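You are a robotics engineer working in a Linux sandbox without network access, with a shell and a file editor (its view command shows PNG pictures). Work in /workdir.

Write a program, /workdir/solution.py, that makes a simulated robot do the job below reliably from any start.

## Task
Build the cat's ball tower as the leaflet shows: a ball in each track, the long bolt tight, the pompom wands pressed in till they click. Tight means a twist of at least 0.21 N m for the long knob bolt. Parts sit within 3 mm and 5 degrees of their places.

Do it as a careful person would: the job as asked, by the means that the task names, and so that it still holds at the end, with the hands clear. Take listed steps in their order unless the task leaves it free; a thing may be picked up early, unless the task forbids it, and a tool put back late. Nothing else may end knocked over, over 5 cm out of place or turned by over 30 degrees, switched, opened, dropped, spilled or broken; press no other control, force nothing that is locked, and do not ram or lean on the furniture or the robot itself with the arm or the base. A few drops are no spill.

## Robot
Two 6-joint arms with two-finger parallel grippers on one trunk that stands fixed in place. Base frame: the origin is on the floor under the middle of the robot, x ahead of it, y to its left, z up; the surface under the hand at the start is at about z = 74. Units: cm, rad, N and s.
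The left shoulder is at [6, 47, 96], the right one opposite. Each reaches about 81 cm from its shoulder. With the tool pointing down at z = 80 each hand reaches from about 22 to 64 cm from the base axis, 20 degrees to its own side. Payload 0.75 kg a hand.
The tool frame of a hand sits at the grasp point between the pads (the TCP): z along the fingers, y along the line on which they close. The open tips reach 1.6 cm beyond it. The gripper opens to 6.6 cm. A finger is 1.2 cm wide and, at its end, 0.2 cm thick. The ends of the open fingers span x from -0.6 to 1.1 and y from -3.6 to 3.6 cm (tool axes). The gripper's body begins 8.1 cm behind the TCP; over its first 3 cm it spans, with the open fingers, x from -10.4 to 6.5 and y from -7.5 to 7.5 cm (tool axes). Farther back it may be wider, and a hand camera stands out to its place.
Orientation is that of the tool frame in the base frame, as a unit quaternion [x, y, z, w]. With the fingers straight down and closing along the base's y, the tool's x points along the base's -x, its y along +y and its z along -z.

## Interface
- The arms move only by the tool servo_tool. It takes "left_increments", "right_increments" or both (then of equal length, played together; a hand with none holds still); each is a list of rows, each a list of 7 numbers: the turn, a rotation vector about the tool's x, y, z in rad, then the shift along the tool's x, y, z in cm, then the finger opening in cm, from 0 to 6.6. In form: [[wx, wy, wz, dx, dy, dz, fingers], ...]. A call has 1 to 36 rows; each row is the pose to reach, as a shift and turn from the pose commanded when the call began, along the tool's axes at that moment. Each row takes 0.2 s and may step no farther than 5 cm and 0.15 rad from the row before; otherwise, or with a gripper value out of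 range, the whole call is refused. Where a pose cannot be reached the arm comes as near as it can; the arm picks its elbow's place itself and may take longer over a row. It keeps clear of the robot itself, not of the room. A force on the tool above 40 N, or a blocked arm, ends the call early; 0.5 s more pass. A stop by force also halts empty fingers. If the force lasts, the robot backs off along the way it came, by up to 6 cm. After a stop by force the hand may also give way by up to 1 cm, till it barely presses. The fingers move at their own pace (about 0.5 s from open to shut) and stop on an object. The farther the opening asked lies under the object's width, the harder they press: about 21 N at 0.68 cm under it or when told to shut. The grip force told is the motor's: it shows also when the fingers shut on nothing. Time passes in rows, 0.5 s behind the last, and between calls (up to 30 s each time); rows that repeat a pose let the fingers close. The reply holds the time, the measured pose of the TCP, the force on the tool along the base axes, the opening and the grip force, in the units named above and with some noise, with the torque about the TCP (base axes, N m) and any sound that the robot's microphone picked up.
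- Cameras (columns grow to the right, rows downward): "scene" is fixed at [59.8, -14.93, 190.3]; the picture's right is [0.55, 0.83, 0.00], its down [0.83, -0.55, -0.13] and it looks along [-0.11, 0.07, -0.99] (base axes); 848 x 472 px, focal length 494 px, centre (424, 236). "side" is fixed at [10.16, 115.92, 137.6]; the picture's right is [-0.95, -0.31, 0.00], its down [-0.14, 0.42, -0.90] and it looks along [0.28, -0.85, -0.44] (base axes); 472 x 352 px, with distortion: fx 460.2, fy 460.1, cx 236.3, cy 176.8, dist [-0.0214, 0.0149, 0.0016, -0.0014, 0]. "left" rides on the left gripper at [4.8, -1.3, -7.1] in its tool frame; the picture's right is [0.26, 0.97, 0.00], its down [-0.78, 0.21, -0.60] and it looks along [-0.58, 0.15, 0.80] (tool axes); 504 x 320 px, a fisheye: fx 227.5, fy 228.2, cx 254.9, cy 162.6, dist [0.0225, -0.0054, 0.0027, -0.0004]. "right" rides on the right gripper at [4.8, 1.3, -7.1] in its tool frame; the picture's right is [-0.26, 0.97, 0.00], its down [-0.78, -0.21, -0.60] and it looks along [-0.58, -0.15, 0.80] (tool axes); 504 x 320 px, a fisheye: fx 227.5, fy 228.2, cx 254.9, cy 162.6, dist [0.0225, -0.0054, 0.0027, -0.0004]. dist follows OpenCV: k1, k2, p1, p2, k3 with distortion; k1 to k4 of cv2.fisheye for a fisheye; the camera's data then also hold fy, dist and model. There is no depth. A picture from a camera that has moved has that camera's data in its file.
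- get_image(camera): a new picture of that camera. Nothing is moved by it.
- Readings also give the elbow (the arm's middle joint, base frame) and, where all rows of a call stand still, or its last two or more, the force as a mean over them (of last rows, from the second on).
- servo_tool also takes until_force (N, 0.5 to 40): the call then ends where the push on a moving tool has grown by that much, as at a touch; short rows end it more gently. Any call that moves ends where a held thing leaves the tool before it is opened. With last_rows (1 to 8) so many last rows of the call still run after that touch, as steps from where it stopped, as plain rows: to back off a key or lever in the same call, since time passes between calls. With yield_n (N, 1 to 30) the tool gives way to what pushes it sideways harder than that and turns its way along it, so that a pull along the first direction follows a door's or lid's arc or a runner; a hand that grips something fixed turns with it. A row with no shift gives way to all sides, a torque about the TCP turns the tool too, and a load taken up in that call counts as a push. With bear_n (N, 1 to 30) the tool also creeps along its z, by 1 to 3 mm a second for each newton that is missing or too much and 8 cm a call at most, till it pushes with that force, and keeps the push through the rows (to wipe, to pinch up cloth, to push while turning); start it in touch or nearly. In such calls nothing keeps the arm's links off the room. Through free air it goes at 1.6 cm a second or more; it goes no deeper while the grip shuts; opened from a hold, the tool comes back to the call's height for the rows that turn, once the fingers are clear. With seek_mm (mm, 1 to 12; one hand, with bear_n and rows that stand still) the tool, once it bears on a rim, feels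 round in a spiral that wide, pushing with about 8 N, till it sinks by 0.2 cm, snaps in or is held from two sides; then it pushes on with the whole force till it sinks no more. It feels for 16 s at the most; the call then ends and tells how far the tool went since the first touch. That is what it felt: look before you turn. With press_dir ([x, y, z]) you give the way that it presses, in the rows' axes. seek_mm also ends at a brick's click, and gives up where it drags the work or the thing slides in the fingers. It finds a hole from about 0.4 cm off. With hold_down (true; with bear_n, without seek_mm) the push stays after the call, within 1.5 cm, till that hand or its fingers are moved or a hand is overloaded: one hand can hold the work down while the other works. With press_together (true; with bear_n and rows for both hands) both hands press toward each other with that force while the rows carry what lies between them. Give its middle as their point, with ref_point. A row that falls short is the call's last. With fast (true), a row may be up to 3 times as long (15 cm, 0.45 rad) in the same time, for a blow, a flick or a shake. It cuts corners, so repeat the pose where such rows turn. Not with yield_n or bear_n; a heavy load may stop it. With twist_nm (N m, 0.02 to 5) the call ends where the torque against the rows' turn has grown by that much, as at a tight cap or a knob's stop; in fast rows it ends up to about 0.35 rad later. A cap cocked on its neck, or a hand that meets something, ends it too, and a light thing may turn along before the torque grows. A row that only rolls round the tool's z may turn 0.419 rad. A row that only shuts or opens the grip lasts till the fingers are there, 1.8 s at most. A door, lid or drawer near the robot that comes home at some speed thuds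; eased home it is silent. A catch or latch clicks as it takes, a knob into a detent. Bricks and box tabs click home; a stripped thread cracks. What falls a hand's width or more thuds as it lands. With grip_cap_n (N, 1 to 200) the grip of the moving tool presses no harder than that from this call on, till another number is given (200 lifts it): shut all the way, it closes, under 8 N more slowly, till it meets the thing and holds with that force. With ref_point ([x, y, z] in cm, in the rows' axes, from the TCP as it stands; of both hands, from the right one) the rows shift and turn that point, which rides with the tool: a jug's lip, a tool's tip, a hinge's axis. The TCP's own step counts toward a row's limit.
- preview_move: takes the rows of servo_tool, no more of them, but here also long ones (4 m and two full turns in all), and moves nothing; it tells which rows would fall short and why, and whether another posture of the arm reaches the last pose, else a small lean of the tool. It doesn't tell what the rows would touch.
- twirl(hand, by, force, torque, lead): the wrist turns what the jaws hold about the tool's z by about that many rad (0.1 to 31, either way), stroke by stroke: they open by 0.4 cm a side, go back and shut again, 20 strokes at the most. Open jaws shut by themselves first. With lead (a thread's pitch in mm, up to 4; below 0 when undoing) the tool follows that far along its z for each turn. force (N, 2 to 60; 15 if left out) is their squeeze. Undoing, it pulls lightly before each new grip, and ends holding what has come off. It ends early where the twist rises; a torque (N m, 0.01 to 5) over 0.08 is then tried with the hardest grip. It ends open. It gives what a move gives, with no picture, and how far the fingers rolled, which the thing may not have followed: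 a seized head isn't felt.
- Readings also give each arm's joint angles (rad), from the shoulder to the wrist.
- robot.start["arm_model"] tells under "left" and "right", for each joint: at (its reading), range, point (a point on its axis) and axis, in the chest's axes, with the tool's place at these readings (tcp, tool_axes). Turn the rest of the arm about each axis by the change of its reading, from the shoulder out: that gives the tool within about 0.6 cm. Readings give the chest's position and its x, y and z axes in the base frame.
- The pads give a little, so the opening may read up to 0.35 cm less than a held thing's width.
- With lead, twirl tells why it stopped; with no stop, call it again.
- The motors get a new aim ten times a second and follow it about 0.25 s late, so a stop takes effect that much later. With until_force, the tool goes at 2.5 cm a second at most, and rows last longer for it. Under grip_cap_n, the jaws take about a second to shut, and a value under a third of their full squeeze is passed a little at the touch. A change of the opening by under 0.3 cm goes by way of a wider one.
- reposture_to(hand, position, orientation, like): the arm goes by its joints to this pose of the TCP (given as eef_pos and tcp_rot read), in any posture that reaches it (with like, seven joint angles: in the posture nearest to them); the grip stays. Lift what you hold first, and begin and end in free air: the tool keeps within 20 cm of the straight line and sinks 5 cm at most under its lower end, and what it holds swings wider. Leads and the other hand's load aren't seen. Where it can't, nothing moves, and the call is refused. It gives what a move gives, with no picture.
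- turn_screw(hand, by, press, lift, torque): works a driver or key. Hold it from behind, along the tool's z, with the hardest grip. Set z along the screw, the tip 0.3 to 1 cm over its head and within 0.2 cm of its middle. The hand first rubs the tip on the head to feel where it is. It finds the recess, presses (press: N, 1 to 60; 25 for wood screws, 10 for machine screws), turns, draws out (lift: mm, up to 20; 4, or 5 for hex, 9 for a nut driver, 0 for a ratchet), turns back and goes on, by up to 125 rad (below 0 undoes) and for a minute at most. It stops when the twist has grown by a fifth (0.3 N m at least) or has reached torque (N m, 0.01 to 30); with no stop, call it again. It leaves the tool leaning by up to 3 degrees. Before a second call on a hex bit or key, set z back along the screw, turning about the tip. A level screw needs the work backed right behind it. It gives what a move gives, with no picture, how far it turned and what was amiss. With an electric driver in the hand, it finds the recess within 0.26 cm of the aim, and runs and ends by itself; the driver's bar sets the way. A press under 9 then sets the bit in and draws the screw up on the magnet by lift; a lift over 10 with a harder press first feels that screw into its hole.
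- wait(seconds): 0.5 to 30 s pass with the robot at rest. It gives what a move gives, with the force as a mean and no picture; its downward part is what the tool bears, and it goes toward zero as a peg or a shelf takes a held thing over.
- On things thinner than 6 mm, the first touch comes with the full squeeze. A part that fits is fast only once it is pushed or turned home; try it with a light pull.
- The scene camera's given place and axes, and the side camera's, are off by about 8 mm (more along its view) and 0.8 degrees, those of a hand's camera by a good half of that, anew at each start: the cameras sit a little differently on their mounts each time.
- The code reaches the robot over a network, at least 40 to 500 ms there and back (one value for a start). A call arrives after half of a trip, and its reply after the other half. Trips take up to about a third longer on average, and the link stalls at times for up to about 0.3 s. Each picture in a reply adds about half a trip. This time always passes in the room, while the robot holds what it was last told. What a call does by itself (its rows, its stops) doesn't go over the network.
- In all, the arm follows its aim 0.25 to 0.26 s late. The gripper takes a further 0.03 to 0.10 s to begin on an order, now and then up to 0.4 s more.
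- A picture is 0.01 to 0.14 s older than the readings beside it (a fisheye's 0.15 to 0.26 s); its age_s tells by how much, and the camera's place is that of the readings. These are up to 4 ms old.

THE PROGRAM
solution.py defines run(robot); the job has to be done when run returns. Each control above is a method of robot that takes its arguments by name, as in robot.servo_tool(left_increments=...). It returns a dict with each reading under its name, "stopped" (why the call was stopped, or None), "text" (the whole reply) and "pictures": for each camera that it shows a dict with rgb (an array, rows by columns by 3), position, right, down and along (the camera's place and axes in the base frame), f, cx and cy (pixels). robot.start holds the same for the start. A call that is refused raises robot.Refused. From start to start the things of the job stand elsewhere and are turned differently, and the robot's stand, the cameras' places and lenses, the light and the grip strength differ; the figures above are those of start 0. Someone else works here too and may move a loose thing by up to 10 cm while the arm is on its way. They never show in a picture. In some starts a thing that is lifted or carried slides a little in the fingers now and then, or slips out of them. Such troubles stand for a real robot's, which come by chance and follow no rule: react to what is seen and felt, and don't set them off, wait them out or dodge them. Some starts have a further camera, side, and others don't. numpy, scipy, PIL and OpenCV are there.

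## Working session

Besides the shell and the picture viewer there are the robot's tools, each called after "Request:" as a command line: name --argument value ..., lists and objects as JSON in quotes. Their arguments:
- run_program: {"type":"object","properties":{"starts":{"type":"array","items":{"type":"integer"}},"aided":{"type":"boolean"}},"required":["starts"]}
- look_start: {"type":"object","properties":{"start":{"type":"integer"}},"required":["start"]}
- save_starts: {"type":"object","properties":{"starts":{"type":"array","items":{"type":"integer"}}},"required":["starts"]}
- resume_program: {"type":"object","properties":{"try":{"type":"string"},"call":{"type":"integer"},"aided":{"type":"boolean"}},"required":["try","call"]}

Start 0 reads:
time_s: 0.0
left_eef_pos: [36.42, 20.54, 105.12]
left_tcp_rot: [0.001, 1.0, 0.003, -0.004]
left_contact_force: [0.8, -0.4, -0.4]
left_wrist_torque: [-0.01, -0.03, -0.01]
left_finger_gap: 6.59
left_grasp_force: 0.1
left_joint angles: [0.716, 0.155, 0.0, 1.403, 0.002, 1.593, 0.714]
left_elbow: [13.91, 40.12, 124.72]
right_eef_pos: [32.02, -15.21, 102.68]
right_tcp_rot: [-0.001, 1.0, -0.004, -0.003]
right_contact_force: [0.2, 0.7, -0.6]
right_wrist_torque: [0.02, -0.05, 0.05]
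right_finger_gap: 6.59
right_grasp_force: 0.1
right_joint angles: [0.885, 0.185, 0.0, 1.443, 0.0, 1.525, 0.883]
right_elbow: [13.2, -38.2, 124.38]
chest position: [0.0, 0.01, 96.0]
chest axes: [[1.0, 0.0, 0.0], [0.0, 1.0, 0.0], [0.0, 0.0, 1.0]]
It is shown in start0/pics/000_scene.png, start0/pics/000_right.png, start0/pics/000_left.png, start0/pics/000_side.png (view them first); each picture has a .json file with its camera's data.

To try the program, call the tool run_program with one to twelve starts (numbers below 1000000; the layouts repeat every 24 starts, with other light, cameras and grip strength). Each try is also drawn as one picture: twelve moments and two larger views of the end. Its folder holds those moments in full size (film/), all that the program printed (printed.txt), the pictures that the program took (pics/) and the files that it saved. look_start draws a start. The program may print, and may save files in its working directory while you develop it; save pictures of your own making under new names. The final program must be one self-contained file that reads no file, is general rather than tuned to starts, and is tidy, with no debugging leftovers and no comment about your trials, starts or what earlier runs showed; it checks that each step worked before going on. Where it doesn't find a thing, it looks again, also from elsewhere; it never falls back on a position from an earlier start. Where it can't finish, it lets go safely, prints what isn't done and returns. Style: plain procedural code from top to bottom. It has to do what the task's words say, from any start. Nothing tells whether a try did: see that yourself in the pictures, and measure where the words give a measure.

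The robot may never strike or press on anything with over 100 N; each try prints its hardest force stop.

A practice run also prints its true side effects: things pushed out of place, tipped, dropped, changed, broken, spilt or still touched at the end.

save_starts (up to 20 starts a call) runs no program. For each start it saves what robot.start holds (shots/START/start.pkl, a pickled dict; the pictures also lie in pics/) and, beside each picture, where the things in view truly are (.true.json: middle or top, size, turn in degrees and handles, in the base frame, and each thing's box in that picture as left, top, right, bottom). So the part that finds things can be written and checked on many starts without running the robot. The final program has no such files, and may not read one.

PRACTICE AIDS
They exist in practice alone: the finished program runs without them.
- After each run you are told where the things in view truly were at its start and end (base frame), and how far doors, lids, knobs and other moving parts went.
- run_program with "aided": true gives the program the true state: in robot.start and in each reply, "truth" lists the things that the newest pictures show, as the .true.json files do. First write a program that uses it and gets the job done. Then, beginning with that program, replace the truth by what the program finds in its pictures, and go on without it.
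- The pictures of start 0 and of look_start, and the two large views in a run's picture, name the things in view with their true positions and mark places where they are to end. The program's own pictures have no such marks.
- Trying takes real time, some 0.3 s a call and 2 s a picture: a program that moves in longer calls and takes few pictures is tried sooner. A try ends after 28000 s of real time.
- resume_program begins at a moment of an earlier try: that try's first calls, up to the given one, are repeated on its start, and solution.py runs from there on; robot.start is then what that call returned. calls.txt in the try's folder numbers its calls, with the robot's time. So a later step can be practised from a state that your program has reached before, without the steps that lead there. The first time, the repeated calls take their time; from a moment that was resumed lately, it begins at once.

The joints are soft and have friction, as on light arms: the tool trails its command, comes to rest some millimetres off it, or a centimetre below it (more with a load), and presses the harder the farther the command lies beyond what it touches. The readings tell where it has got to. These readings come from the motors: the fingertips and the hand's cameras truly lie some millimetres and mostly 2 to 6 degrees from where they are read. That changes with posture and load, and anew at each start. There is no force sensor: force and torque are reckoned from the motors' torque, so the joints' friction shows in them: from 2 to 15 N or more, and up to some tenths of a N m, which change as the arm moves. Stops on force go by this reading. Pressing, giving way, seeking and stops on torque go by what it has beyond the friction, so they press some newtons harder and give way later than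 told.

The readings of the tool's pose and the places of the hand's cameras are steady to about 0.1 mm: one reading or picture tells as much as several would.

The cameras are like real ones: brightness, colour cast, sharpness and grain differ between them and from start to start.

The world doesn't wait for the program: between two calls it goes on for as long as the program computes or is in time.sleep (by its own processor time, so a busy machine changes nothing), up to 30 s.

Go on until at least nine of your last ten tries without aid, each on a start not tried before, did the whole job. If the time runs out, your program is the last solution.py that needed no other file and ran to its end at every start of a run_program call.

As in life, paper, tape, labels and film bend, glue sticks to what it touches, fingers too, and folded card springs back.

```bash
cd /workdir; ls -laR . | head -60; cat start0/pics/*.json; nproc; free -g; python3 -c "import cv2, numpy, scipy; print(cv2.__version__, numpy.__version__, scipy.__version__)"; pip list 2>/dev/null
```

```text
.:
total 16
drwxr-xr-x  4 agent agent 4096 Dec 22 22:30 .
drwxr-xr-x 22 root  root  4096 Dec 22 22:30 ..
drwxr-xr-x  2 agent agent 4096 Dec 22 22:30 pics
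drwxr-xr-x  3 agent agent 4096 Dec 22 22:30 start0

./pics:
total 8
drwxr-xr-x 2 agent agent 4096 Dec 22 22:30 .
drwxr-xr-x 4 agent agent 4096 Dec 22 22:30 ..

./start0:
total 12
drwxr-xr-x 3 agent agent 4096 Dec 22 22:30 .
drwxr-xr-x 4 agent agent 4096 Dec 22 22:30 ..
drwxr-xr-x 2 agent agent 4096 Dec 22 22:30 pics

./start0/pics:
total 1568
drwxr-xr-x 2 agent agent   4096 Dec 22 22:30 .
drwxr-xr-x 3 agent agent   4096 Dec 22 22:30 ..
-rw-r--r-- 1 agent agent    271 Jan  1  1970 000_left.json
-rw-r--r-- 1 agent agent 262851 Jan  1  1970 000_left.png
-rw-r--r-- 1 agent agent    273 Jan  1  1970 000_right.json
-rw-r--r-- 1 agent agent 263522 Jan  1  1970 000_right.png
-rw-r--r-- 1 agent agent    192 Jan  1  1970 000_scene.json
-rw-r--r-- 1 agent agent 743803 Jan  1  1970 000_scene.png
-rw-r--r-- 1 agent agent    276 Jan  1  1970 000_side.json
-rw-r--r-- 1 agent agent 300966 Jan  1  1970 000_side.png
{"position": [31.65, 19.26, 112.16], "right": [-0.2546, 0.967, 0.0087], "down": [0.7809, 0.2002, 0.5917], "along": [0.5705, 0.1574, -0.806], "f": 227.5, "cx": 254.9, "cy": 162.6, "fy": 228.2, "dist": [0.0225, -0.0054, 0.0027, -0.0004], "model": "fisheye", "age_s": 0.177}{"position": [27.23, -13.81, 109.76], "right": [0.2549, 0.9669, -0.01], "down": [0.7801, -0.1995, 0.5931], "along": [0.5715, -0.159, -0.8051], "f": 227.5, "cx": 254.9, "cy": 162.6, "fy": 228.2, "dist": [0.0225, -0.0054, 0.0027, -0.0004], "model": "fisheye", "age_s": 0.211}{"position": [59.8, -14.93, 190.3], "right": [0.5519, 0.8339, 0.0], "down": [0.8266, -0.547, -0.1322], "along": [-0.1103, 0.073, -0.9912], "f": 494.2, "cx": 424.0, "cy": 236.0, "age_s": 0.049}{"position": [10.16, 115.92, 137.6], "right": [-0.9504, -0.3111, 0.0], "down": [-0.1379, 0.4213, -0.8964], "along": [0.2789, -0.8519, -0.4433], "f": 460.2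, "cx": 236.3, "cy": 176.8, "fy": 460.1, "dist": [-0.0214, 0.0149, 0.0016, -0.0014, 0], "model": "radial", "age_s": 0.049}2
               total        used        free      shared  buff/cache   available
Mem:               3           0           3           0           0           3
Swap:              0           0           0
4.12.0 2.3.5 1.16.1
```

View /workdir/start0/pics/000_scene.png

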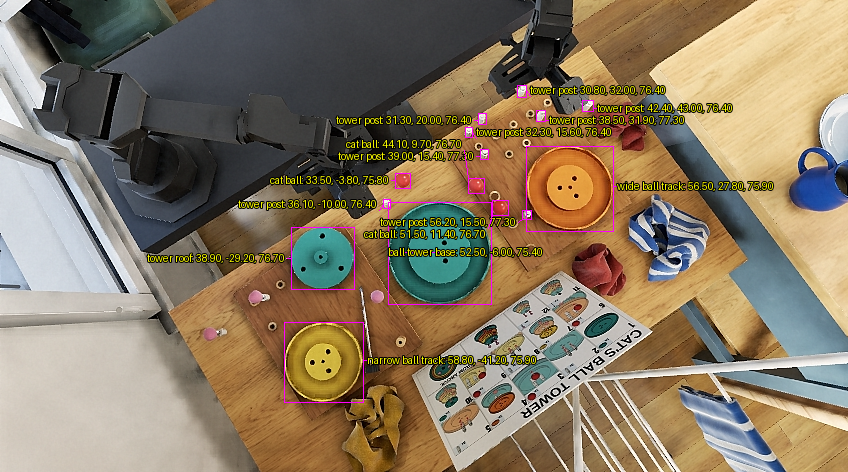

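View /workdir/start0/pics/000_right.png

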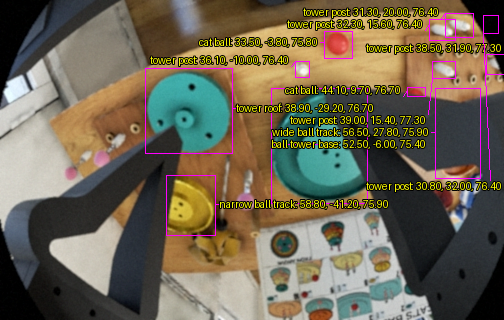

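View /workdir/start0/pics/000_left.png

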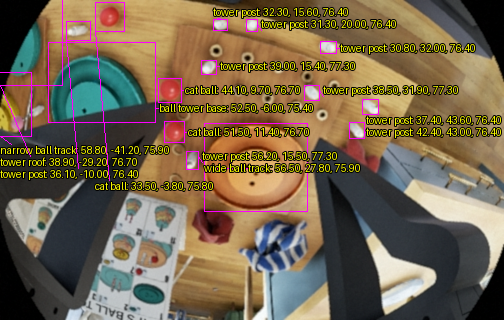

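View /workdir/start0/pics/000_side.png

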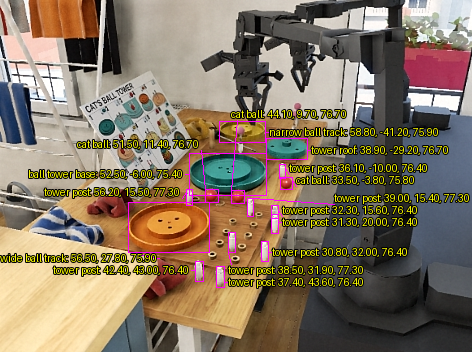

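Request:
save_starts --starts '[0,1,2,3,4,5,6,7,8,9,10,11]'

```text
shots/0: start.pkl, pics/000_scene.true.json, pics/000_right.true.json, pics/000_left.true.json, pics/000_side.true.json
shots/1: start.pkl, pics/000_scene.true.json, pics/000_right.true.json, pics/000_left.true.json, pics/000_side.true.json
shots/2: start.pkl, pics/000_scene.true.json, pics/000_right.true.json, pics/000_left.true.json, pics/000_side.true.json
shots/3: start.pkl, pics/000_scene.true.json, pics/000_right.true.json, pics/000_left.true.json, pics/000_side.true.json
shots/4: start.pkl, pics/000_scene.true.json, pics/000_right.true.json, pics/000_left.true.json, pics/000_side.true.json
shots/5: start.pkl, pics/000_scene.true.json, pics/000_right.true.json, pics/000_left.true.json, pics/000_side.true.json
shots/6: start.pkl, pics/000_scene.true.json, pics/000_right.true.json, pics/000_left.true.json, pics/000_side.true.json
shots/7: start.pkl, pics/000_scene.true.json, pics/000_right.true.json, pics/000_left.true.json, pics/000_side.true.json
shots/8: start.pkl, pics/000_scene.true.json, pics/000_right.true.json, pics/000_left.true.json, pics/000_side.true.json
shots/9: start.pkl, pics/000_scene.true.json, pics/000_right.true.json, pics/000_left.true.json, pics/000_side.true.json
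shots/10: start.pkl, pics/000_scene.true.json, pics/000_right.true.json, pics/000_left.true.json, pics/000_side.true.json
shots/11: start.pkl, pics/000_scene.true.json, pics/000_right.true.json, pics/000_left.true.json, pics/000_side.true.json
```

```bash
cd /workdir; ls -la shots/0 shots/0/pics; cat shots/0/pics/000_scene.true.json; python3 -c "
import pickle
d=pickle.load(open('shots/0/start.pkl','rb'))
for k,v in d.items():
    if k!='pictures': print(k,':',v)
for k,v in d['pictures'].items():
    print(k,{a:(b if a!='rgb' else b.shape) for a,b in v.items()})
"; python3 -V; python3 -c "help('modules')" 2>/dev/null | tail -80; which gcc g++ cc
```

```text
shots/0:
total 2624
drwxr-xr-x  3 agent agent    4096 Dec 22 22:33 .
drwxr-xr-x 14 agent agent    4096 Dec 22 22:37 ..
drwxr-xr-x  2 agent agent    4096 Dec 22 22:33 pics
-rw-r--r--  1 agent agent 2672273 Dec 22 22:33 start.pkl

shots/0/pics:
total 1532
drwxr-xr-x 2 agent agent   4096 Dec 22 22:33 .
drwxr-xr-x 3 agent agent   4096 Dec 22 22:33 ..
-rw-r--r-- 1 agent agent    271 Jan  1  1970 000_left.json
-rw-r--r-- 1 agent agent 248576 Jan  1  1970 000_left.png
-rw-r--r-- 1 agent agent   2595 Jan  1  1970 000_left.true.json
-rw-r--r-- 1 agent agent    273 Jan  1  1970 000_right.json
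-rw-r--r-- 1 agent agent 255775 Jan  1  1970 000_right.png
-rw-r--r-- 1 agent agent   2487 Jan  1  1970 000_right.true.json
-rw-r--r-- 1 agent agent    192 Jan  1  1970 000_scene.json
-rw-r--r-- 1 agent agent 728759 Jan  1  1970 000_scene.png
-rw-r--r-- 1 agent agent   2591 Jan  1  1970 000_scene.true.json
-rw-r--r-- 1 agent agent    276 Jan  1  1970 000_side.json
-rw-r--r-- 1 agent agent 289432 Jan  1  1970 000_side.png
-rw-r--r-- 1 agent agent   2622 Jan  1  1970 000_side.true.json
{"time_s": 0.0, "things": [{"name": "ball tower base", "centre": [52.5, -6.0, 75.4], "size": [23.6, 23.6, 2.8], "yaw": -90.0, "tilt": 0, "foot_top_z": [74.0, 76.8], "box": [388, 202, 491, 304]}, {"name": "wide ball track", "centre": [56.5, 27.8, 75.9], "size": [20.0, 20.0, 2.0], "yaw": -90.0, "tilt": 0, "foot_top_z": [74.9, 76.9], "box": [526, 146, 613, 231]}, {"name": "narrow ball track", "centre": [58.8, -41.2, 75.9], "size": [17.2, 17.2, 2.0], "yaw": -89.0, "tilt": 0, "foot_top_z": [74.9, 76.9], "box": [284, 322, 363, 402]}, {"name": "tower roof", "centre": [38.9, -29.2, 76.7], "size": [14.0, 14.0, 3.6], "yaw": -2.0, "tilt": 0, "foot_top_z": [74.9, 78.5], "box": [291, 227, 354, 289]}, {"name": "tower post", "centre": [42.4, 43.0, 76.4], "size": [1.6, 1.6, 4.8], "yaw": 97.0, "tilt": 0, "foot_top_z": [74.0, 78.8], "box": [582, 100, 593, 111]}, {"name": "tower post", "centre": [32.3, 15.6, 76.4], "size": [1.6, 1.6, 4.8], "yaw": -65.0, "tilt": 0, "foot_top_z": [74.0, 78.8], "box": [465, 127, 472, 137]}, {"name": "tower post", "centre": [31.3, 20.0, 76.4], "size": [1.6, 1.6, 4.8], "yaw": -11.0, "tilt": 0, "foot_top_z": [74.0, 78.8], "box": [478, 113, 486, 124]}, {"name": "tower post", "centre": [38.5, 31.9, 77.3], "size": [1.6, 1.6, 4.8], "yaw": 90.0, "tilt": 0, "foot_top_z": [74.9, 79.7], "box":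 [536, 110, 545, 121]}, {"name": "tower post", "centre": [36.1, -10.0, 76.4], "size": [1.6, 1.6, 4.8], "yaw": -161.0, "tilt": 0, "foot_top_z": [74.0, 78.8], "box": [383, 199, 390, 208]}, {"name": "tower post", "centre": [37.4, 43.6, 76.4], "size": [1.6, 1.6, 4.8], "yaw": -148.0, "tilt": 0, "foot_top_z": [74.0, 78.8]}, {"name": "tower post", "centre": [30.8, 32.0, 76.4], "size": [1.6, 1.6, 4.8], "yaw": 21.0, "tilt": 0, "foot_top_z": [74.0, 78.8], "box": [517, 85, 526, 97]}, {"name": "tower post", "centre": [39.0, 15.4, 77.3], "size": [1.6, 1.6, 4.8], "yaw": -95.0, "tilt": 0, "foot_top_z": [74.9, 79.7], "box": [480, 149, 488, 159]}, {"name": "tower post", "centre": [56.2, 15.5, 77.3], "size": [1.6, 1.6, 4.8], "yaw": 101.0, "tilt": 0, "foot_top_z": [74.9, 79.7], "box": [522, 210, 531, 219]}, {"name": "cat ball", "centre": [44.1, 9.7, 76.7], "size": [3.6, 3.6, 3.6], "yaw": -35.0, "tilt": 0, "foot_top_z": [74.9, 78.5], "box": [468, 178, 484, 193]}, {"name": "cat ball", "centre": [33.5, -3.8, 75.8], "size": [3.6, 3.6, 3.6], "yaw": 175.0, "tilt": 0, "foot_top_z": [74.0, 77.6], "box": [395, 173, 410, 188]}, {"name": "cat ball", "centre": [51.5, 11.4, 76.7], "size": [3.6, 3.6, 3.6], "yaw": -94.0, "tilt": 0, "foot_top_z": [74.9, 78.5], "box": [492, 200, 508, 215]}]}stopped : None
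text : time_s: 0.0
left_eef_pos: [36.42, 20.54, 105.12]
left_tcp_rot: [0.001, 1.0, 0.003, -0.004]
left_contact_force: [0.8, -0.4, -0.4]
left_wrist_torque: [-0.01, -0.03, -0.01]
left_finger_gap: 6.59
left_grasp_force: 0.1
left_joint angles: [0.716, 0.155, 0.0, 1.403, 0.002, 1.593, 0.714]
left_elbow: [13.91, 40.12, 124.72]
right_eef_pos: [32.02, -15.21, 102.68]
right_tcp_rot: [-0.001, 1.0, -0.004, -0.003]
right_contact_force: [0.2, 0.7, -0.6]
right_wrist_torque: [0.02, -0.05, 0.05]
right_finger_gap: 6.59
right_grasp_force: 0.1
right_joint angles: [0.885, 0.185, 0.0, 1.443, 0.0, 1.525, 0.883]
right_elbow: [13.2, -38.2, 124.38]
chest position: [0.0, 0.01, 96.0]
chest axes: [[1.0, 0.0, 0.0], [0.0, 1.0, 0.0], [0.0, 0.0, 1.0]]
time_s : 0.0
left_eef_pos : [36.42, 20.54, 105.12]
left_tcp_rot : [0.001, 1.0, 0.003, -0.004]
left_contact_force : [0.8, -0.4, -0.4]
left_wrist_torque : [-0.01, -0.03, -0.01]
left_finger_gap : 6.59
left_grasp_force : 0.1
left_joint angles : [0.716, 0.155, 0.0, 1.403, 0.002, 1.593, 0.714]
left_elbow : [13.91, 40.12, 124.72]
right_eef_pos : [32.02, -15.21, 102.68]
right_tcp_rot : [-0.001, 1.0, -0.004, -0.003]
right_contact_force : [0.2, 0.7, -0.6]
right_wrist_torque : [0.02, -0.05, 0.05]
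right_finger_gap : 6.59
right_grasp_force : 0.1
right_joint angles : [0.885, 0.185, 0.0, 1.443, 0.0, 1.525, 0.883]
right_elbow : [13.2, -38.2, 124.38]
chest position : [0.0, 0.01, 96.0]
chest axes : [[1.0, 0.0, 0.0], [0.0, 1.0, 0.0], [0.0, 0.0, 1.0]]
arm_model : {'left': {'at': [0.71541, 0.15551, 0.0, 1.4029, 0.0014, 1.59366, 0.71314], 'range': [[-3.05433, 3.05433], [-1.81514, 1.22173], [0.0, 0.0], [0.03491, 3.10669], [-3.05433, 3.05433], [-1.8326, 2.19911], [-3.05433, 3.05433]], 'point': [[6.0, 47.0, -4.81], [6.0, 47.0, 0.0], [6.0, 47.0, 0.0], [13.95, 40.09, 28.72], [29.04, 26.98, 28.96], [36.59, 20.42, 29.09], [36.5, 20.48, 18.61]], 'axis': [[0.0, 0.0, -1.0], [0.6559, 0.7548, 0.0], [0.0, 0.0, 0.0], [0.6559, 0.7548, 0.0], [-0.7548, 0.6559, -0.0124], [0.6559, 0.7548, -0.0015], [0.0089, -0.0058, 0.9999]], 'slides': [False, False, False, False, False, False, False], 'tcp': [36.42, 20.54, 9.11], 'tool_axes': [[-1.0, 0.0014, 0.0081], [0.0015, 1.0, 0.0058], [-0.0081, 0.0058, -1.0]]}, 'right': {'at': [0.88523, 0.18535, 0.0, 1.44339, 0.0, 1.52524, 0.88349], 'range': [[-3.05433, 3.05433], [-1.81514, 1.22173], [0.0, 0.0], [0.03491, 3.10669], [-3.05433, 3.05433], [-1.8326, 2.19911], [-3.05433, 3.05433]], 'point': [[6.0, -47.0, -4.8], [6.0, -47.0, 0.0], [6.0, -47.0, 0.0], [13.2, -38.19, 28.39], [25.84, -22.73, 27.23], [32.16, -15.01, 26.66], [32.08, -15.11, 16.18]], 'axis': [[0.0, 0.0, 1.0], [-0.7741, 0.6331, 0.0], [0.0, 0.0, 0.0], [-0.7741, 0.6331, 0.0], [0.632, 0.7728, -0.0578], [-0.7741, 0.6331, -0.0001], [-0.0077, -0.0096, -0.9999]], 'slides': [False, False, False, False, False, False, False], 'tcp': [32.02, -15.2, 6.68], 'tool_axes': [[-1.0, -0.0009, 0.0069], [-0.001, 1.0, -0.0095], [-0.0069, -0.0096, -0.9999]]}}
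scene {'position': array([ 59.8 , -14.93, 190.3 ]), 'right': array([0.5519, 0.8339, 0.    ]), 'down': array([ 0.8266, -0.547 , -0.1322]), 'along': array([-0.1103,  0.073 , -0.9912]), 'f': 494.2, 'cx': 424.0, 'cy': 236.0, 'age_s': 0.049, 'rgb': (472, 848, 3)}
right {'position': array([ 27.23, -13.81, 109.76]), 'right': array([ 0.2549,  0.9669, -0.01  ]), 'down': array([ 0.7801, -0.1995,  0.5931]), 'along': array([ 0.5715, -0.159 , -0.8051]), 'f': 227.5, 'cx': 254.9, 'cy': 162.6, 'fy': 228.2, 'dist': array([ 0.0225, -0.0054,  0.0027, -0.0004]), 'model': 'fisheye', 'age_s': 0.211, 'rgb': (320, 504, 3)}
left {'position': array([ 31.65,  19.26, 112.16]), 'right': array([-0.2546,  0.967 ,  0.0087]), 'down': array([0.7809, 0.2002, 0.5917]), 'along': array([ 0.5705,  0.1574, -0.806 ]), 'f': 227.5, 'cx': 254.9, 'cy': 162.6, 'fy': 228.2, 'dist': array([ 0.0225, -0.0054,  0.0027, -0.0004]), 'model': 'fisheye', 'age_s': 0.177, 'rgb': (320, 504, 3)}
side {'position': array([ 10.16, 115.92, 137.6 ]), 'right': array([-0.9504, -0.3111,  0.    ]), 'down': array([-0.1379,  0.4213, -0.8964]), 'along': array([ 0.2789, -0.8519, -0.4433]), 'f': 460.2, 'cx': 236.3, 'cy': 176.8, 'fy': 460.1, 'dist': array([-0.0214,  0.0149,  0.0016, -0.0014,  0.    ]), 'model': 'radial', 'age_s': 0.049, 'rgb': (352, 472, 3)}
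Python 3.13.15
__future__          _string             fileinput           resource
__hello__           _strptime           fnmatch             rlcompleter
__phello__          _struct             fractions           robot_link
_abc                _suggestions        fsspec              runpy
_aix_support        _symtable           ftplib              sched
_android_support    _sysconfig          functools           scipy
_apple_support      _sysconfigdata__linux_x86_64-linux-gnu gc                  secrets
_ast                _testbuffer         genericpath         select
_asyncio            _testcapi           getopt              selectors
_bisect             _testclinic         getpass             shelve
_blake2             _testclinic_limited gettext             shlex
_bz2                _testexternalinspection glfw                shutil
_codecs             _testimportmultiple glob                signal
_codecs_cn          _testinternalcapi   graphlib            site
_codecs_hk          _testlimitedcapi    grp                 smtplib
_codecs_iso2022     _testmultiphase     gzip                socket
_codecs_jp          _testsinglephase    hashlib             socketserver
_codecs_kr          _thread             heapq               sqlite3
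_codecs_tw          _threading_local    hmac                sre_compile
_collections        _tokenize           html                sre_constants
_collections_abc    _tracemalloc        http                sre_parse
_colorize           _typing             idlelib             ssl
_compat_pickle      _uuid               imaplib             stat
_compression        _warnings           importlib           statistics
_contextvars        _weakref            importlib_resources string
_csv                _weakrefset         inspect             stringprep
_ctypes             _xxtestfuzz         io                  struct
_ctypes_test        _zoneinfo           ipaddress           subprocess
_curses             abc                 itertools           symtable
_curses_panel       absl                json                sys
_datetime           antigravity         keyword             sysconfig
_dbm                argparse            linecache           syslog
_decimal            array               locale              tabnanny
_elementtree        ast                 logging             tarfile
_functools          asyncio             lzma                tempfile
_gdbm               atexit              mailbox             termios
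_hashlib            base64              marshal             test
_heapq              bdb                 math                textwrap
_imp                binascii            mimetypes           this
_interpchannels     bisect              mmap                threading
_interpqueues       builtins            modulefinder        time
_interpreters       bz2                 mujoco              timeit
_io                 cProfile            multiprocessing     tkinter
_ios_support        calendar            netrc               token
_json               cmath               ntpath              tokenize
_locale             cmd                 nturl2path          tomllib
_lsprof             code                numbers             trace
_lzma               codecs              numpy               traceback
_markupbase         codeop              opcode              tracemalloc
_md5                collections         operator            tty
_multibytecodec     colorsys            optparse            turtle
_multiprocessing    compileall          os                  turtledemo
_opcode             concurrent          pathlib             types
_opcode_metadata    configparser        pdb                 typing
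_operator           contextlib          pickle              typing_extensions
_osx_support        contextvars         pickletools         unicodedata
_pickle             copy                pkgutil             unittest
_posixshmem         copyreg             platform            urllib
_posixsubprocess    csv                 plistlib            uuid
_py_abc             ctypes              poplib              venv
_pydatetime         curses              posix               warnings
_pydecimal          cv2                 posixpath           wave
_pyio               dataclasses         pprint              weakref
_pylong             datetime            profile             webbrowser
_pyrepl             dbm                 pstats              wsgiref
_queue              decimal             pty                 xml
_random             difflib             pwd                 xmlrpc
_sha1               dis                 py_compile          xxlimited
_sha2               doctest             pyclbr              xxlimited_35
_sha3               email               pydoc               xxsubtype
_signal             encodings           pydoc_data          zipapp
_sitebuiltins       ensurepip           pyexpat             zipfile
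_socket             enum                queue               zipimport
_sqlite3            errno               quopri              zipp
_sre                etils               random              zlib
_ssl                faulthandler        re                  zoneinfo

Enter any module name to get more help.  Or, type "modules spam" to search
for modules whose name or summary contain the string "spam".
which: no gcc in (/usr/local/sbin:/usr/local/bin:/usr/sbin:/usr/bin:/sbin:/bin)
which: no g++ in (/usr/local/sbin:/usr/local/bin:/usr/sbin:/usr/bin:/sbin:/bin)
which: no cc in (/usr/local/sbin:/usr/local/bin:/usr/sbin:/usr/bin:/sbin:/bin)
```

Request:
save_starts --starts '[12,13,14,15,16,17,18,19,20,21,22,23]'

```text
shots/12: start.pkl, pics/000_scene.true.json, pics/000_right.true.json, pics/000_left.true.json, pics/000_side.true.json
shots/13: start.pkl, pics/000_scene.true.json, pics/000_right.true.json, pics/000_left.true.json, pics/000_side.true.json
shots/14: start.pkl, pics/000_scene.true.json, pics/000_right.true.json, pics/000_left.true.json, pics/000_side.true.json
shots/15: start.pkl, pics/000_scene.true.json, pics/000_right.true.json, pics/000_left.true.json, pics/000_side.true.json
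shots/16: start.pkl, pics/000_scene.true.json, pics/000_right.true.json, pics/000_left.true.json, pics/000_side.true.json
shots/17: start.pkl, pics/000_scene.true.json, pics/000_right.true.json, pics/000_left.true.json, pics/000_side.true.json
shots/18: start.pkl, pics/000_scene.true.json, pics/000_right.true.json, pics/000_left.true.json, pics/000_side.true.json
shots/19: start.pkl, pics/000_scene.true.json, pics/000_right.true.json, pics/000_left.true.json, pics/000_side.true.json
shots/20: start.pkl, pics/000_scene.true.json, pics/000_right.true.json, pics/000_left.true.json, pics/000_side.true.json
shots/21: start.pkl, pics/000_scene.true.json, pics/000_right.true.json, pics/000_left.true.json, pics/000_side.true.json
shots/22: start.pkl, pics/000_scene.true.json, pics/000_right.true.json, pics/000_left.true.json, pics/000_side.true.json
shots/23: start.pkl, pics/000_scene.true.json, pics/000_right.true.json, pics/000_left.true.json, pics/000_side.true.json
```

```bash
cd /workdir; mkdir -p v tools; cat > tools/mont.py <<'E'
import sys, cv2, numpy as np
def mont(imgs, cols, scale=1.0, labels=None, interp=cv2.INTER_CUBIC):
    ims=[cv2.resize(i,None,fx=scale,fy=scale,interpolation=interp if scale>1 else cv2.INTER_AREA) for i in imgs]
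    h=max(i.shape[0] for i in ims); w=max(i.shape[1] for i in ims)
    rows=(len(ims)+cols-1)//cols
    out=np.zeros((rows*h,cols*w,3),np.uint8)
    for k,i in enumerate(ims):
        r,c=divmod(k,cols)
        out[r*h:r*h+i.shape[0],c*w:c*w+i.shape[1]]=i
        if labels:
            cv2.putText(out,str(labels[k]),(c*w+3,r*h+13),0,0.45,(0,0,0),3);cv2.putText(out,str(labels[k]),(c*w+3,r*h+13),0,0.45,(255,255,255),1)
    return out
if __name__=='__main__':
    out,cols,scale=sys.argv[1],int(sys.argv[2]),float(sys.argv[3])
    fs=sys.argv[4:]
    cv2.imwrite(out,mont([cv2.imread(f) for f in fs],cols,scale,[f[-28:] for f in fs]))
E
python3 tools/mont.py v/a.png 2 1 shots/{1,2,3,4,5,6}/pics/000_scene.png
python3 -c "
import cv2
i=cv2.imread('shots/0/pics/000_scene.png')
import numpy as np
src=np.float32([[651,330],[457,471],[413,375],[562,270]])
dst=np.float32([[20,20],[1380,20],[1380,980],[20,980]])
cv2.imwrite('v/b.png',cv2.warpPerspective(i,cv2.getPerspectiveTransform(src,dst),(1400,1000),flags=cv2.INTER_CUBIC))
"
```

```text
(no output)
```

View /workdir/v/a.png

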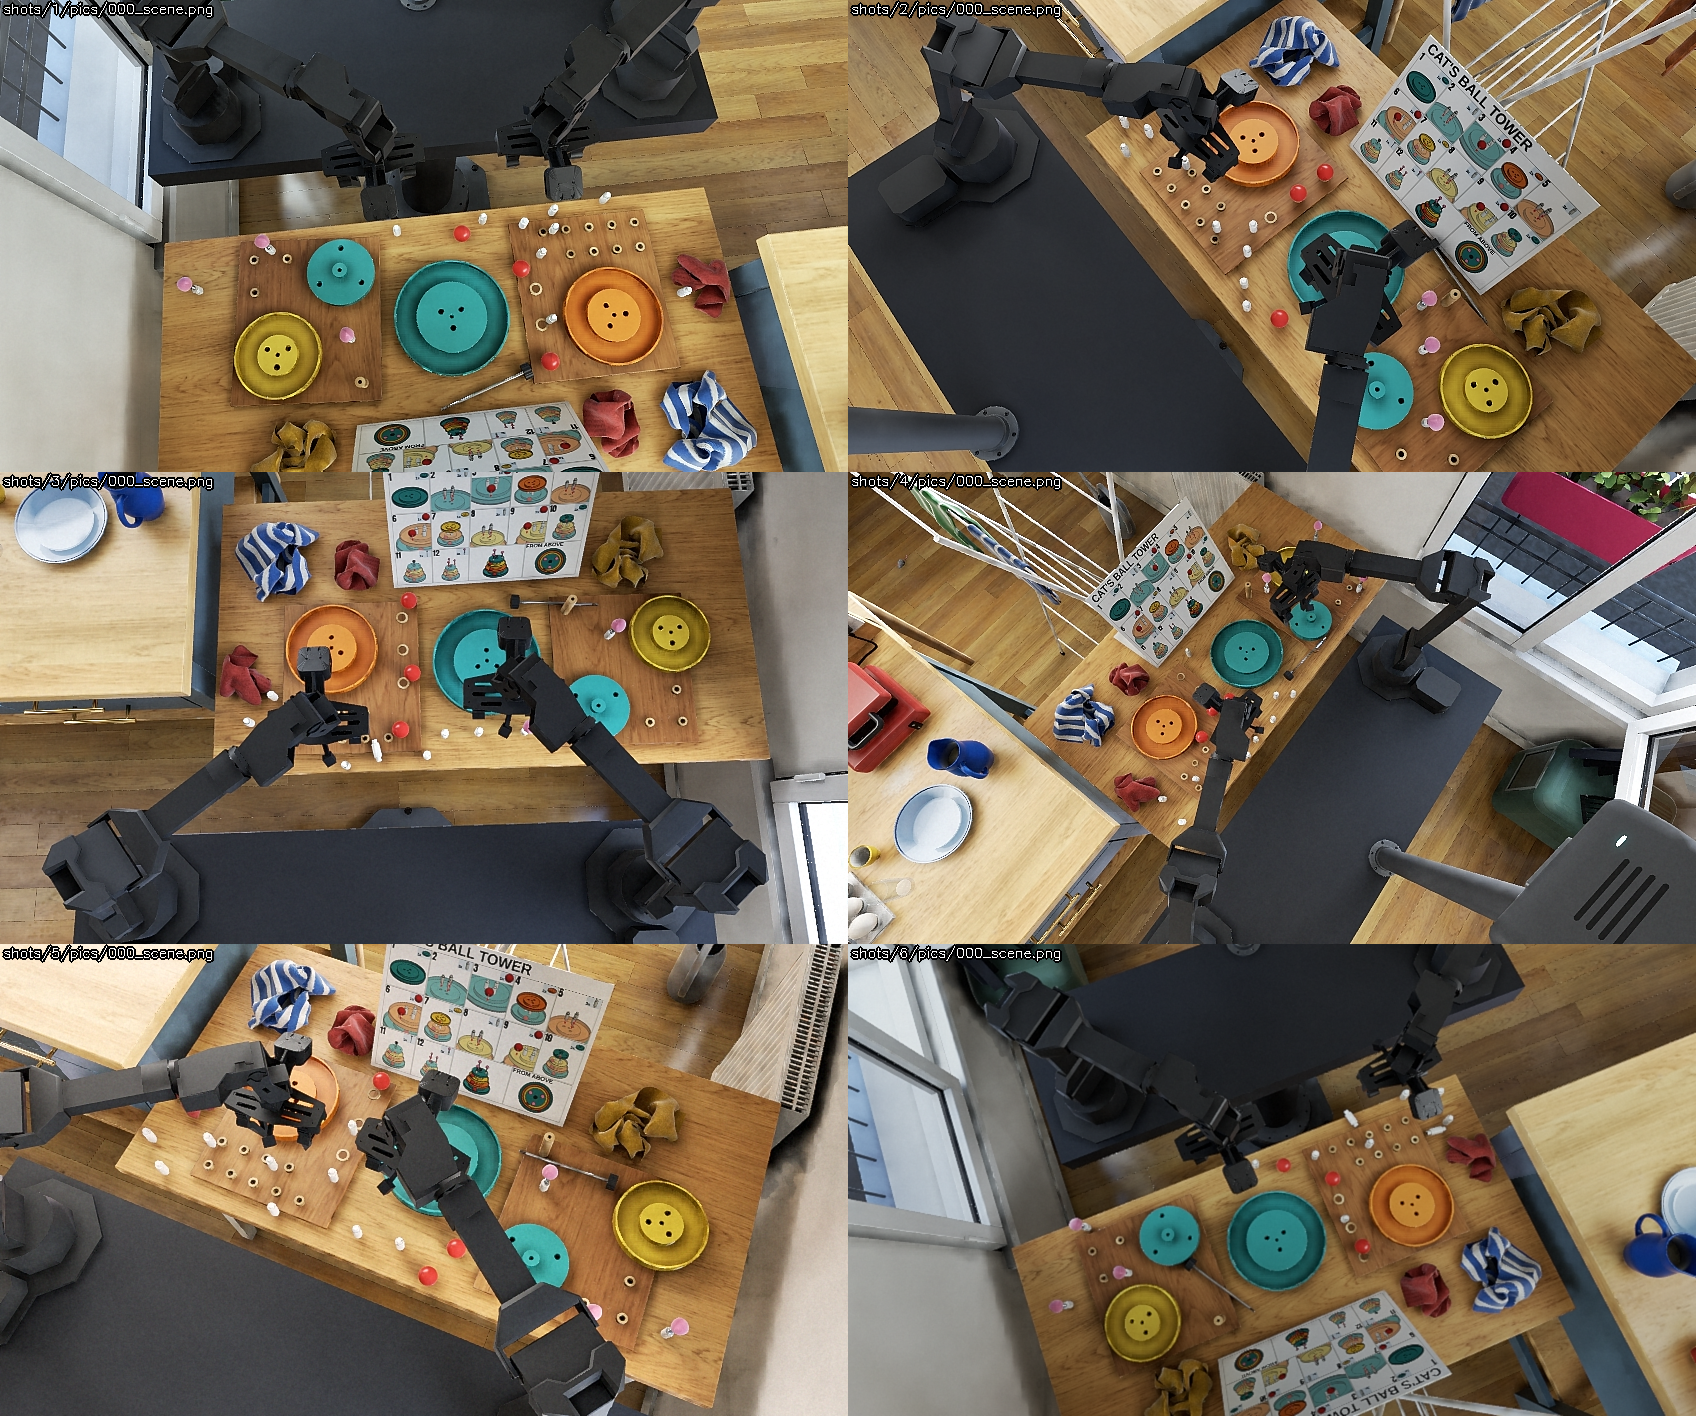

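View /workdir/v/b.png

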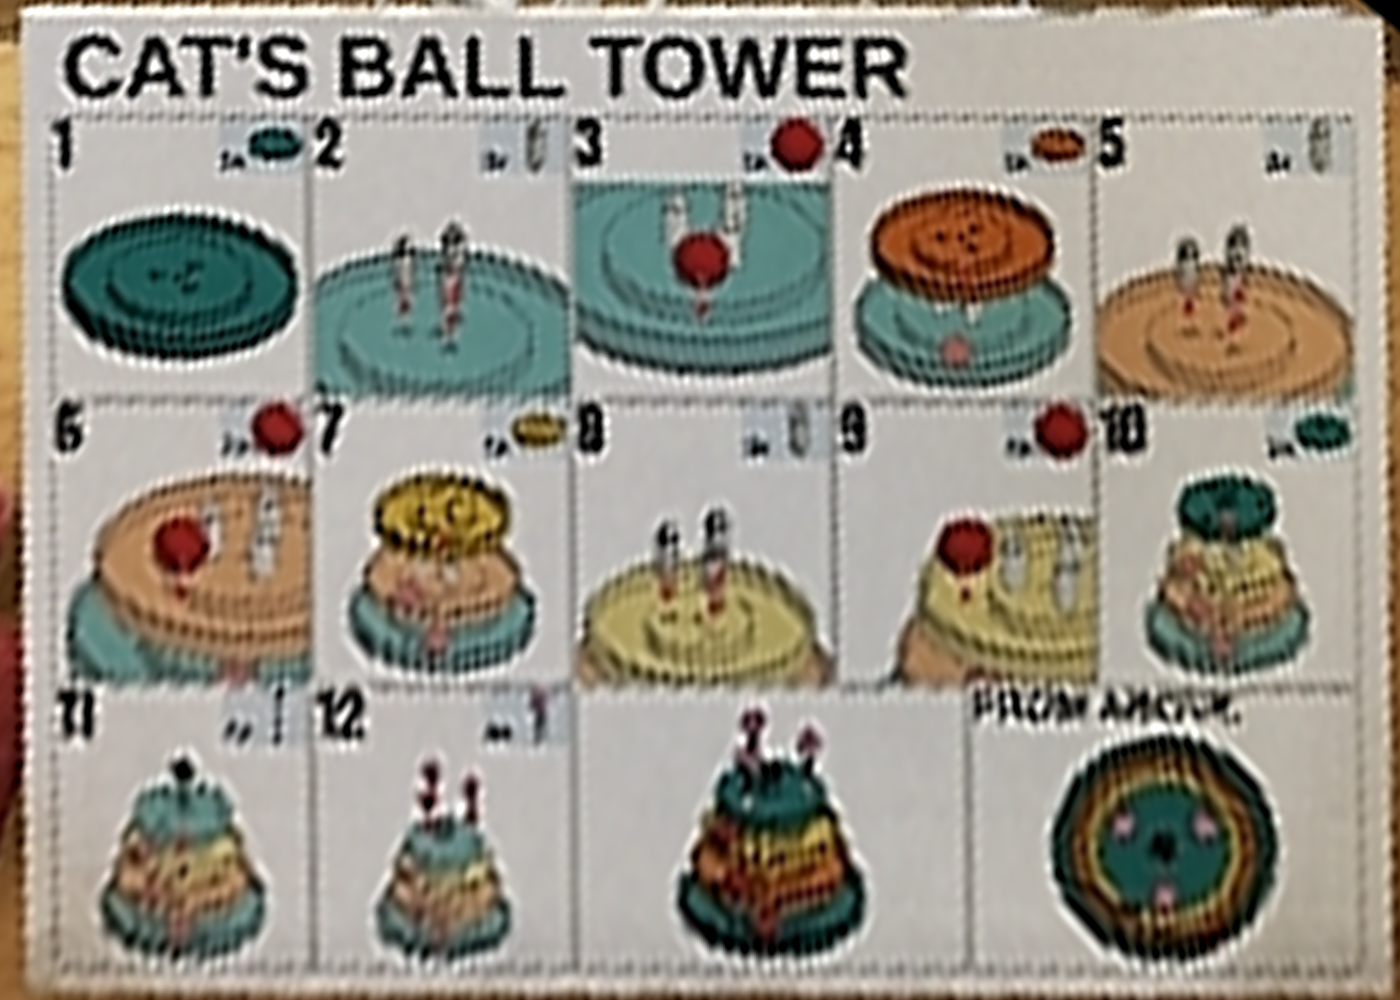

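```bash
cd /workdir; cat > tools/truth.py <<'E'
import json,glob,pickle,numpy as np
def truth(s):
    out=[]
    for f in sorted(glob.glob(f'/workdir/shots/{s}/pics/*.true.json')):
        for t in json.load(open(f))['things']:
            if not any(o['name']==t['name'] and o['centre']==t['centre'] for o in out): out.append(t)
    return out
if __name__=='__main__':
  for s in range(24):
    T=truth(s)
    d=pickle.load(open(f'shots/{s}/start.pkl','rb'))
    p=d['pictures']
    print(s,list(p),p['scene']['position'],p['scene']['f'],p['scene']['rgb'].shape[:2],p['scene'].get('model'),p['left']['f'],p['left']['rgb'].shape[:2],p['left'].get('model'),d['chest position'])
    print('   ',' | '.join(f"{t['name'].split()[0] if 'track' in t['name'] else t['name'].split()[-1]} {t['centre'][0]},{t['centre'][1]},{t['foot_top_z'][0]} y{t['yaw']:.0f} t{t['tilt']}" for t in T if t['name'] not in('tower post','cat ball')))
E
python3 tools/truth.py
```

```text
0 ['scene', 'right', 'left', 'side'] [ 59.8  -14.93 190.3 ] 494.2 (472, 848) None 227.5 (320, 504) fisheye [0.0, 0.01, 96.0]
    base 52.5,-6.0,74.0 y-90 t0 | wide 56.5,27.8,74.9 y-90 t0 | narrow 58.8,-41.2,74.9 y-89 t0 | roof 38.9,-29.2,74.9 y-2 t0
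1 ['scene', 'right', 'left', 'side'] [ 67.86  -7.27 187.05] 537.1 (472, 848) None 227.5 (320, 504) fisheye [-0.0, -0.02, 96.01]
    base 52.5,-1.0,74.0 y-90 t0 | wide 55.8,31.8,74.9 y0 t0 | narrow 56.4,-36.5,74.9 y-94 t0 | roof 40.8,-22.9,74.9 y-94 t0
2 ['scene', 'right', 'left', 'side'] [ 16.36 -31.36 190.8 ] 591.5 (472, 848) None 227.5 (320, 504) fisheye [0.01, -0.01, 96.0]
    base 48.3,-15.6,74.0 y-90 t0 | wide 51.5,17.8,74.9 y-90 t0 | narrow 52.0,-50.6,74.9 y-93 t0 | roof 36.1,-37.4,74.9 y-93 t0
3 ['scene', 'right', 'left', 'side'] [ 19.77  -7.4  193.49] 562.0 (472, 848) None 227.5 (320, 504) fisheye [-0.01, 0.0, 96.0]
    base 52.5,-21.0,74.0 y-90 t0 | wide 56.5,12.8,74.9 y-90 t0 | narrow 57.5,-61.5,74.9 y91 t0 | roof 41.5,-43.8,74.9 y-90 t0
4 ['scene', 'right', 'left', 'side'] [ 10.86   9.03 187.89] 371.8 (472, 848) None 227.5 (320, 504) fisheye [0.01, 0.01, 96.0]
    base 46.3,-26.7,74.0 y-88 t0 | wide 51.5,7.8,74.9 y-90 t0 | narrow 53.0,-61.3,74.9 y-90 t0 | roof 36.5,-48.8,74.9 y-90 t0
5 ['scene', 'right', 'left', 'side'] [ -1.17 -29.93 192.74] 648.4 (472, 848) None 227.5 (320, 504) fisheye [0.0, 0.01, 95.99]
    base 50.0,-11.0,74.0 y88 t0 | wide 51.5,22.8,74.9 y-90 t0 | narrow 52.5,-54.1,74.9 y-102 t0 | roof 36.5,-33.8,74.9 y-90 t0
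6 ['scene', 'right', 'left', 'side'] [ 60.6  -24.65 193.35] 486.5 (472, 848) None 227.5 (320, 504) fisheye [-0.01, 0.01, 96.0]
    base 52.1,-20.5,74.0 y-94 t0 | wide 56.5,12.8,74.9 y-90 t0 | narrow 58.0,-56.3,74.9 y-90 t0 | roof 41.5,-43.8,74.9 y-90 t0
7 ['scene', 'right', 'left', 'side'] [ 77.19 -11.41 192.85] 520.7 (472, 848) None 227.5 (320, 504) fisheye [-0.02, 0.0, 96.0]
    base 52.5,-1.0,74.0 y-90 t0 | wide 56.5,32.8,74.9 y-90 t0 | narrow 58.0,-36.3,74.9 y-90 t0 | roof 38.5,-23.7,74.9 y-107 t0
8 ['scene', 'right', 'left', 'side'] [ -2.84 -11.6  189.24] 626.2 (472, 848) None 227.5 (320, 504) fisheye [0.0, 0.0, 95.99]
    base 52.5,-11.0,74.0 y-90 t0 | wide 57.4,22.2,74.9 y-91 t0 | narrow 58.9,-53.2,74.9 y6 t0 | roof 41.5,-33.8,74.9 y-90 t0
9 ['scene', 'right', 'left', 'side'] [  9.32 -26.64 187.71] 582.5 (472, 848) None 227.5 (320, 504) fisheye [-0.0, -0.01, 96.01]
    base 52.5,-21.0,74.0 y-90 t0 | wide 56.5,12.8,74.9 y-90 t0 | narrow 58.0,-56.3,74.9 y-90 t0 | roof 41.5,-43.8,74.9 y-90 t0
10 ['scene', 'right', 'left', 'side'] [  1.92 -47.97 186.72] 648.4 (472, 848) None 227.5 (320, 504) fisheye [0.01, 0.0, 95.99]
    base 47.5,-26.0,74.0 y-90 t0 | wide 51.5,7.8,74.9 y-90 t0 | narrow 51.9,-61.5,74.9 y-90 t0 | roof 35.5,-48.9,74.9 y-90 t0
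11 ['scene', 'right', 'left', 'side'] [ 36.63  -9.07 193.71] 373.2 (472, 848) None 227.5 (320, 504) fisheye [0.02, -0.0, 96.0]
    base 52.5,-26.0,74.0 y-90 t0 | wide 56.5,7.8,74.9 y-90 t0 | narrow 58.0,-61.3,74.9 y-90 t0 | roof 41.5,-48.8,74.9 y-90 t0
12 ['scene', 'right', 'left', 'side'] [-11.56 -27.56 214.69] 648.4 (472, 848) None 227.5 (320, 504) fisheye [0.01, -0.01, 96.01]
    base 52.5,-11.0,74.0 y-90 t0 | wide 56.5,22.8,74.9 y-90 t0 | narrow 58.0,-46.3,74.9 y-90 t0 | roof 41.5,-33.8,74.9 y-90 t0
13 ['scene', 'right', 'left', 'side'] [ 12.75 -24.28 190.57] 580.4 (472, 848) None 227.5 (320, 504) fisheye [-0.01, 0.01, 96.0]
    base 46.7,-26.2,74.0 y-93 t0 | wide 51.5,7.8,74.9 y-90 t0 | narrow 53.0,-61.3,74.9 y-90 t0 | roof 36.5,-48.8,74.9 y-90 t0
14 ['scene', 'right', 'left', 'side'] [ 21.1  -37.99 188.01] 536.6 (472, 848) None 227.5 (320, 504) fisheye [0.01, -0.02, 96.01]
    base 52.5,-11.0,74.0 y-90 t0 | wide 58.4,22.7,74.9 y-90 t0 | narrow 58.0,-46.3,74.9 y-90 t0 | roof 41.5,-33.8,74.9 y-90 t0
15 ['scene', 'right', 'left', 'side'] [ 14.08 -36.89 191.65] 519.4 (472, 848) None 227.5 (320, 504) fisheye [0.01, 0.01, 95.97]
    base 47.5,-16.0,74.0 y-90 t0 | wide 51.5,17.8,74.9 y-90 t0 | narrow 50.7,-56.7,74.9 y89 t0 | roof 36.5,-38.8,74.9 y-90 t0
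16 ['scene', 'right', 'left', 'side'] [ 52.38 -27.43 193.4 ] 339.2 (472, 848) None 227.5 (320, 504) fisheye [0.01, -0.01, 95.99]
    base 57.5,-16.0,74.0 y-90 t0 | wide 61.5,17.8,74.9 y-90 t0 | narrow 63.0,-51.3,74.9 y-90 t0 | roof 46.5,-38.8,74.9 y-90 t0
17 ['scene', 'right', 'left', 'side'] [ 17.78 -29.74 194.09] 475.2 (472, 848) None 227.5 (320, 504) fisheye [0.0, 0.01, 96.0]
    base 47.5,-21.0,74.0 y-90 t0 | wide 51.5,12.8,74.9 y-90 t0 | narrow 53.0,-56.3,74.9 y-90 t0 | roof 36.5,-43.8,74.9 y-90 t0
18 ['scene', 'right', 'left', 'side'] [  1.   -22.25 185.13] 617.7 (472, 848) None 227.5 (320, 504) fisheye [-0.0, 0.0, 96.0]
    base 52.5,-26.0,74.0 y-90 t0 | wide 56.5,7.8,74.9 y-90 t0 | narrow 58.0,-61.3,74.9 y-90 t0 | roof 36.6,-49.8,74.9 y83 t0
19 ['scene', 'right', 'left', 'side'] [ 17.41  -9.4  189.26] 608.1 (472, 848) None 227.5 (320, 504) fisheye [-0.01, 0.01, 96.0]
    base 47.5,-6.0,74.0 y-90 t0 | wide 51.5,27.8,74.9 y-90 t0 | narrow 53.0,-41.3,74.9 y-90 t0 | roof 36.5,-28.8,74.9 y-90 t0
20 ['scene', 'right', 'left', 'side'] [ 20.27  -2.04 195.96] 593.1 (472, 848) None 227.5 (320, 504) fisheye [0.01, 0.0, 96.01]
    base 52.5,-1.0,74.0 y-90 t0 | wide 56.5,32.8,74.9 y-90 t0 | narrow 58.0,-36.3,74.9 y-90 t0 | roof 37.2,-24.3,74.9 y109 t0
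21 ['scene', 'right', 'left', 'side'] [ 68.55 -28.52 191.81] 446.7 (472, 848) None 227.5 (320, 504) fisheye [-0.01, -0.0, 96.0]
    base 52.5,-16.0,74.0 y-90 t0 | wide 54.2,16.1,74.9 y0 t0 | narrow 58.0,-51.3,74.9 y-90 t0 | roof 41.5,-38.8,74.9 y-90 t0
22 ['scene', 'right', 'left', 'side'] [ 8.7100e+00 -1.3000e-01  1.8259e+02] 510.3 (472, 848) None 227.5 (320, 504) fisheye [-0.0, 0.0, 96.0]
    base 52.5,-21.0,74.0 y-90 t0 | wide 56.5,12.8,74.9 y-90 t0 | narrow 56.9,-56.1,74.9 y-92 t0 | roof 40.7,-42.9,74.9 y-92 t0
23 ['scene', 'right', 'left', 'side'] [ 11.71 -22.33 190.67] 568.4 (472, 848) None 227.5 (320, 504) fisheye [0.01, -0.01, 96.01]
    base 47.5,-16.0,74.0 y-90 t0 | wide 53.2,18.1,74.9 y-88 t0 | narrow 53.0,-51.3,74.9 y-90 t0 | roof 34.3,-40.8,74.9 y71 t0
```

```bash
cd /workdir; cat > tools/ortho.py <<'E'
import sys; sys.path.insert(0,'/workdir/tools')
import pickle,cv2,numpy as np
from mont import mont
def project(c,P):
    d=np.asarray(P,float)-np.asarray(c['position'])
    x=d@np.asarray(c['right']);y=d@np.asarray(c['down']);z=d@np.asarray(c['along'])
    m=c.get('model')
    if m=='fisheye':
        r=np.hypot(x,y);t=np.arctan2(r,z);k=c['dist'];td=t*(1+k[0]*t**2+k[1]*t**4+k[2]*t**6+k[3]*t**8)
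        a=x*td/np.maximum(r,1e-9);b=y*td/np.maximum(r,1e-9)
    else:
        a=x/z;b=y/z
        if m=='radial':
            k1,k2,p1,p2,k3=c['dist'];r2=a*a+b*b;g=1+k1*r2+k2*r2**2+k3*r2**3
            a,b=a*g+2*p1*a*b+p2*(r2+2*a*a),b*g+p1*(r2+2*b*b)+2*p2*a*b
    return np.stack([c['f']*a+c['cx'],c.get('fy',c['f'])*b+c['cy']],-1)
def ortho(c,z=75,s=5,x0=22,x1=82,y0=-68,y1=62):
    X,Y=np.meshgrid(np.arange(x1,x0,-1/s),np.arange(y1,y0,-1/s),indexing='ij')
    uv=project(c,np.stack([X,Y,np.full_like(X,z)],-1)).astype(np.float32)
    return cv2.remap(c['rgb'][...,::-1].copy(),uv[...,0],uv[...,1],cv2.INTER_CUBIC)
if __name__=='__main__':
    ims=[ortho(pickle.load(open(f'shots/{s}/start.pkl','rb'))['pictures']['scene']) for s in range(24)]
    cv2.imwrite('v/a.png',mont(ims[:12],3,1,list(range(12))))
    cv2.imwrite('v/b.png',mont(ims[12:],3,1,list(range(12,24))))
E
python3 tools/ortho.py
```

```text
(no output)
```

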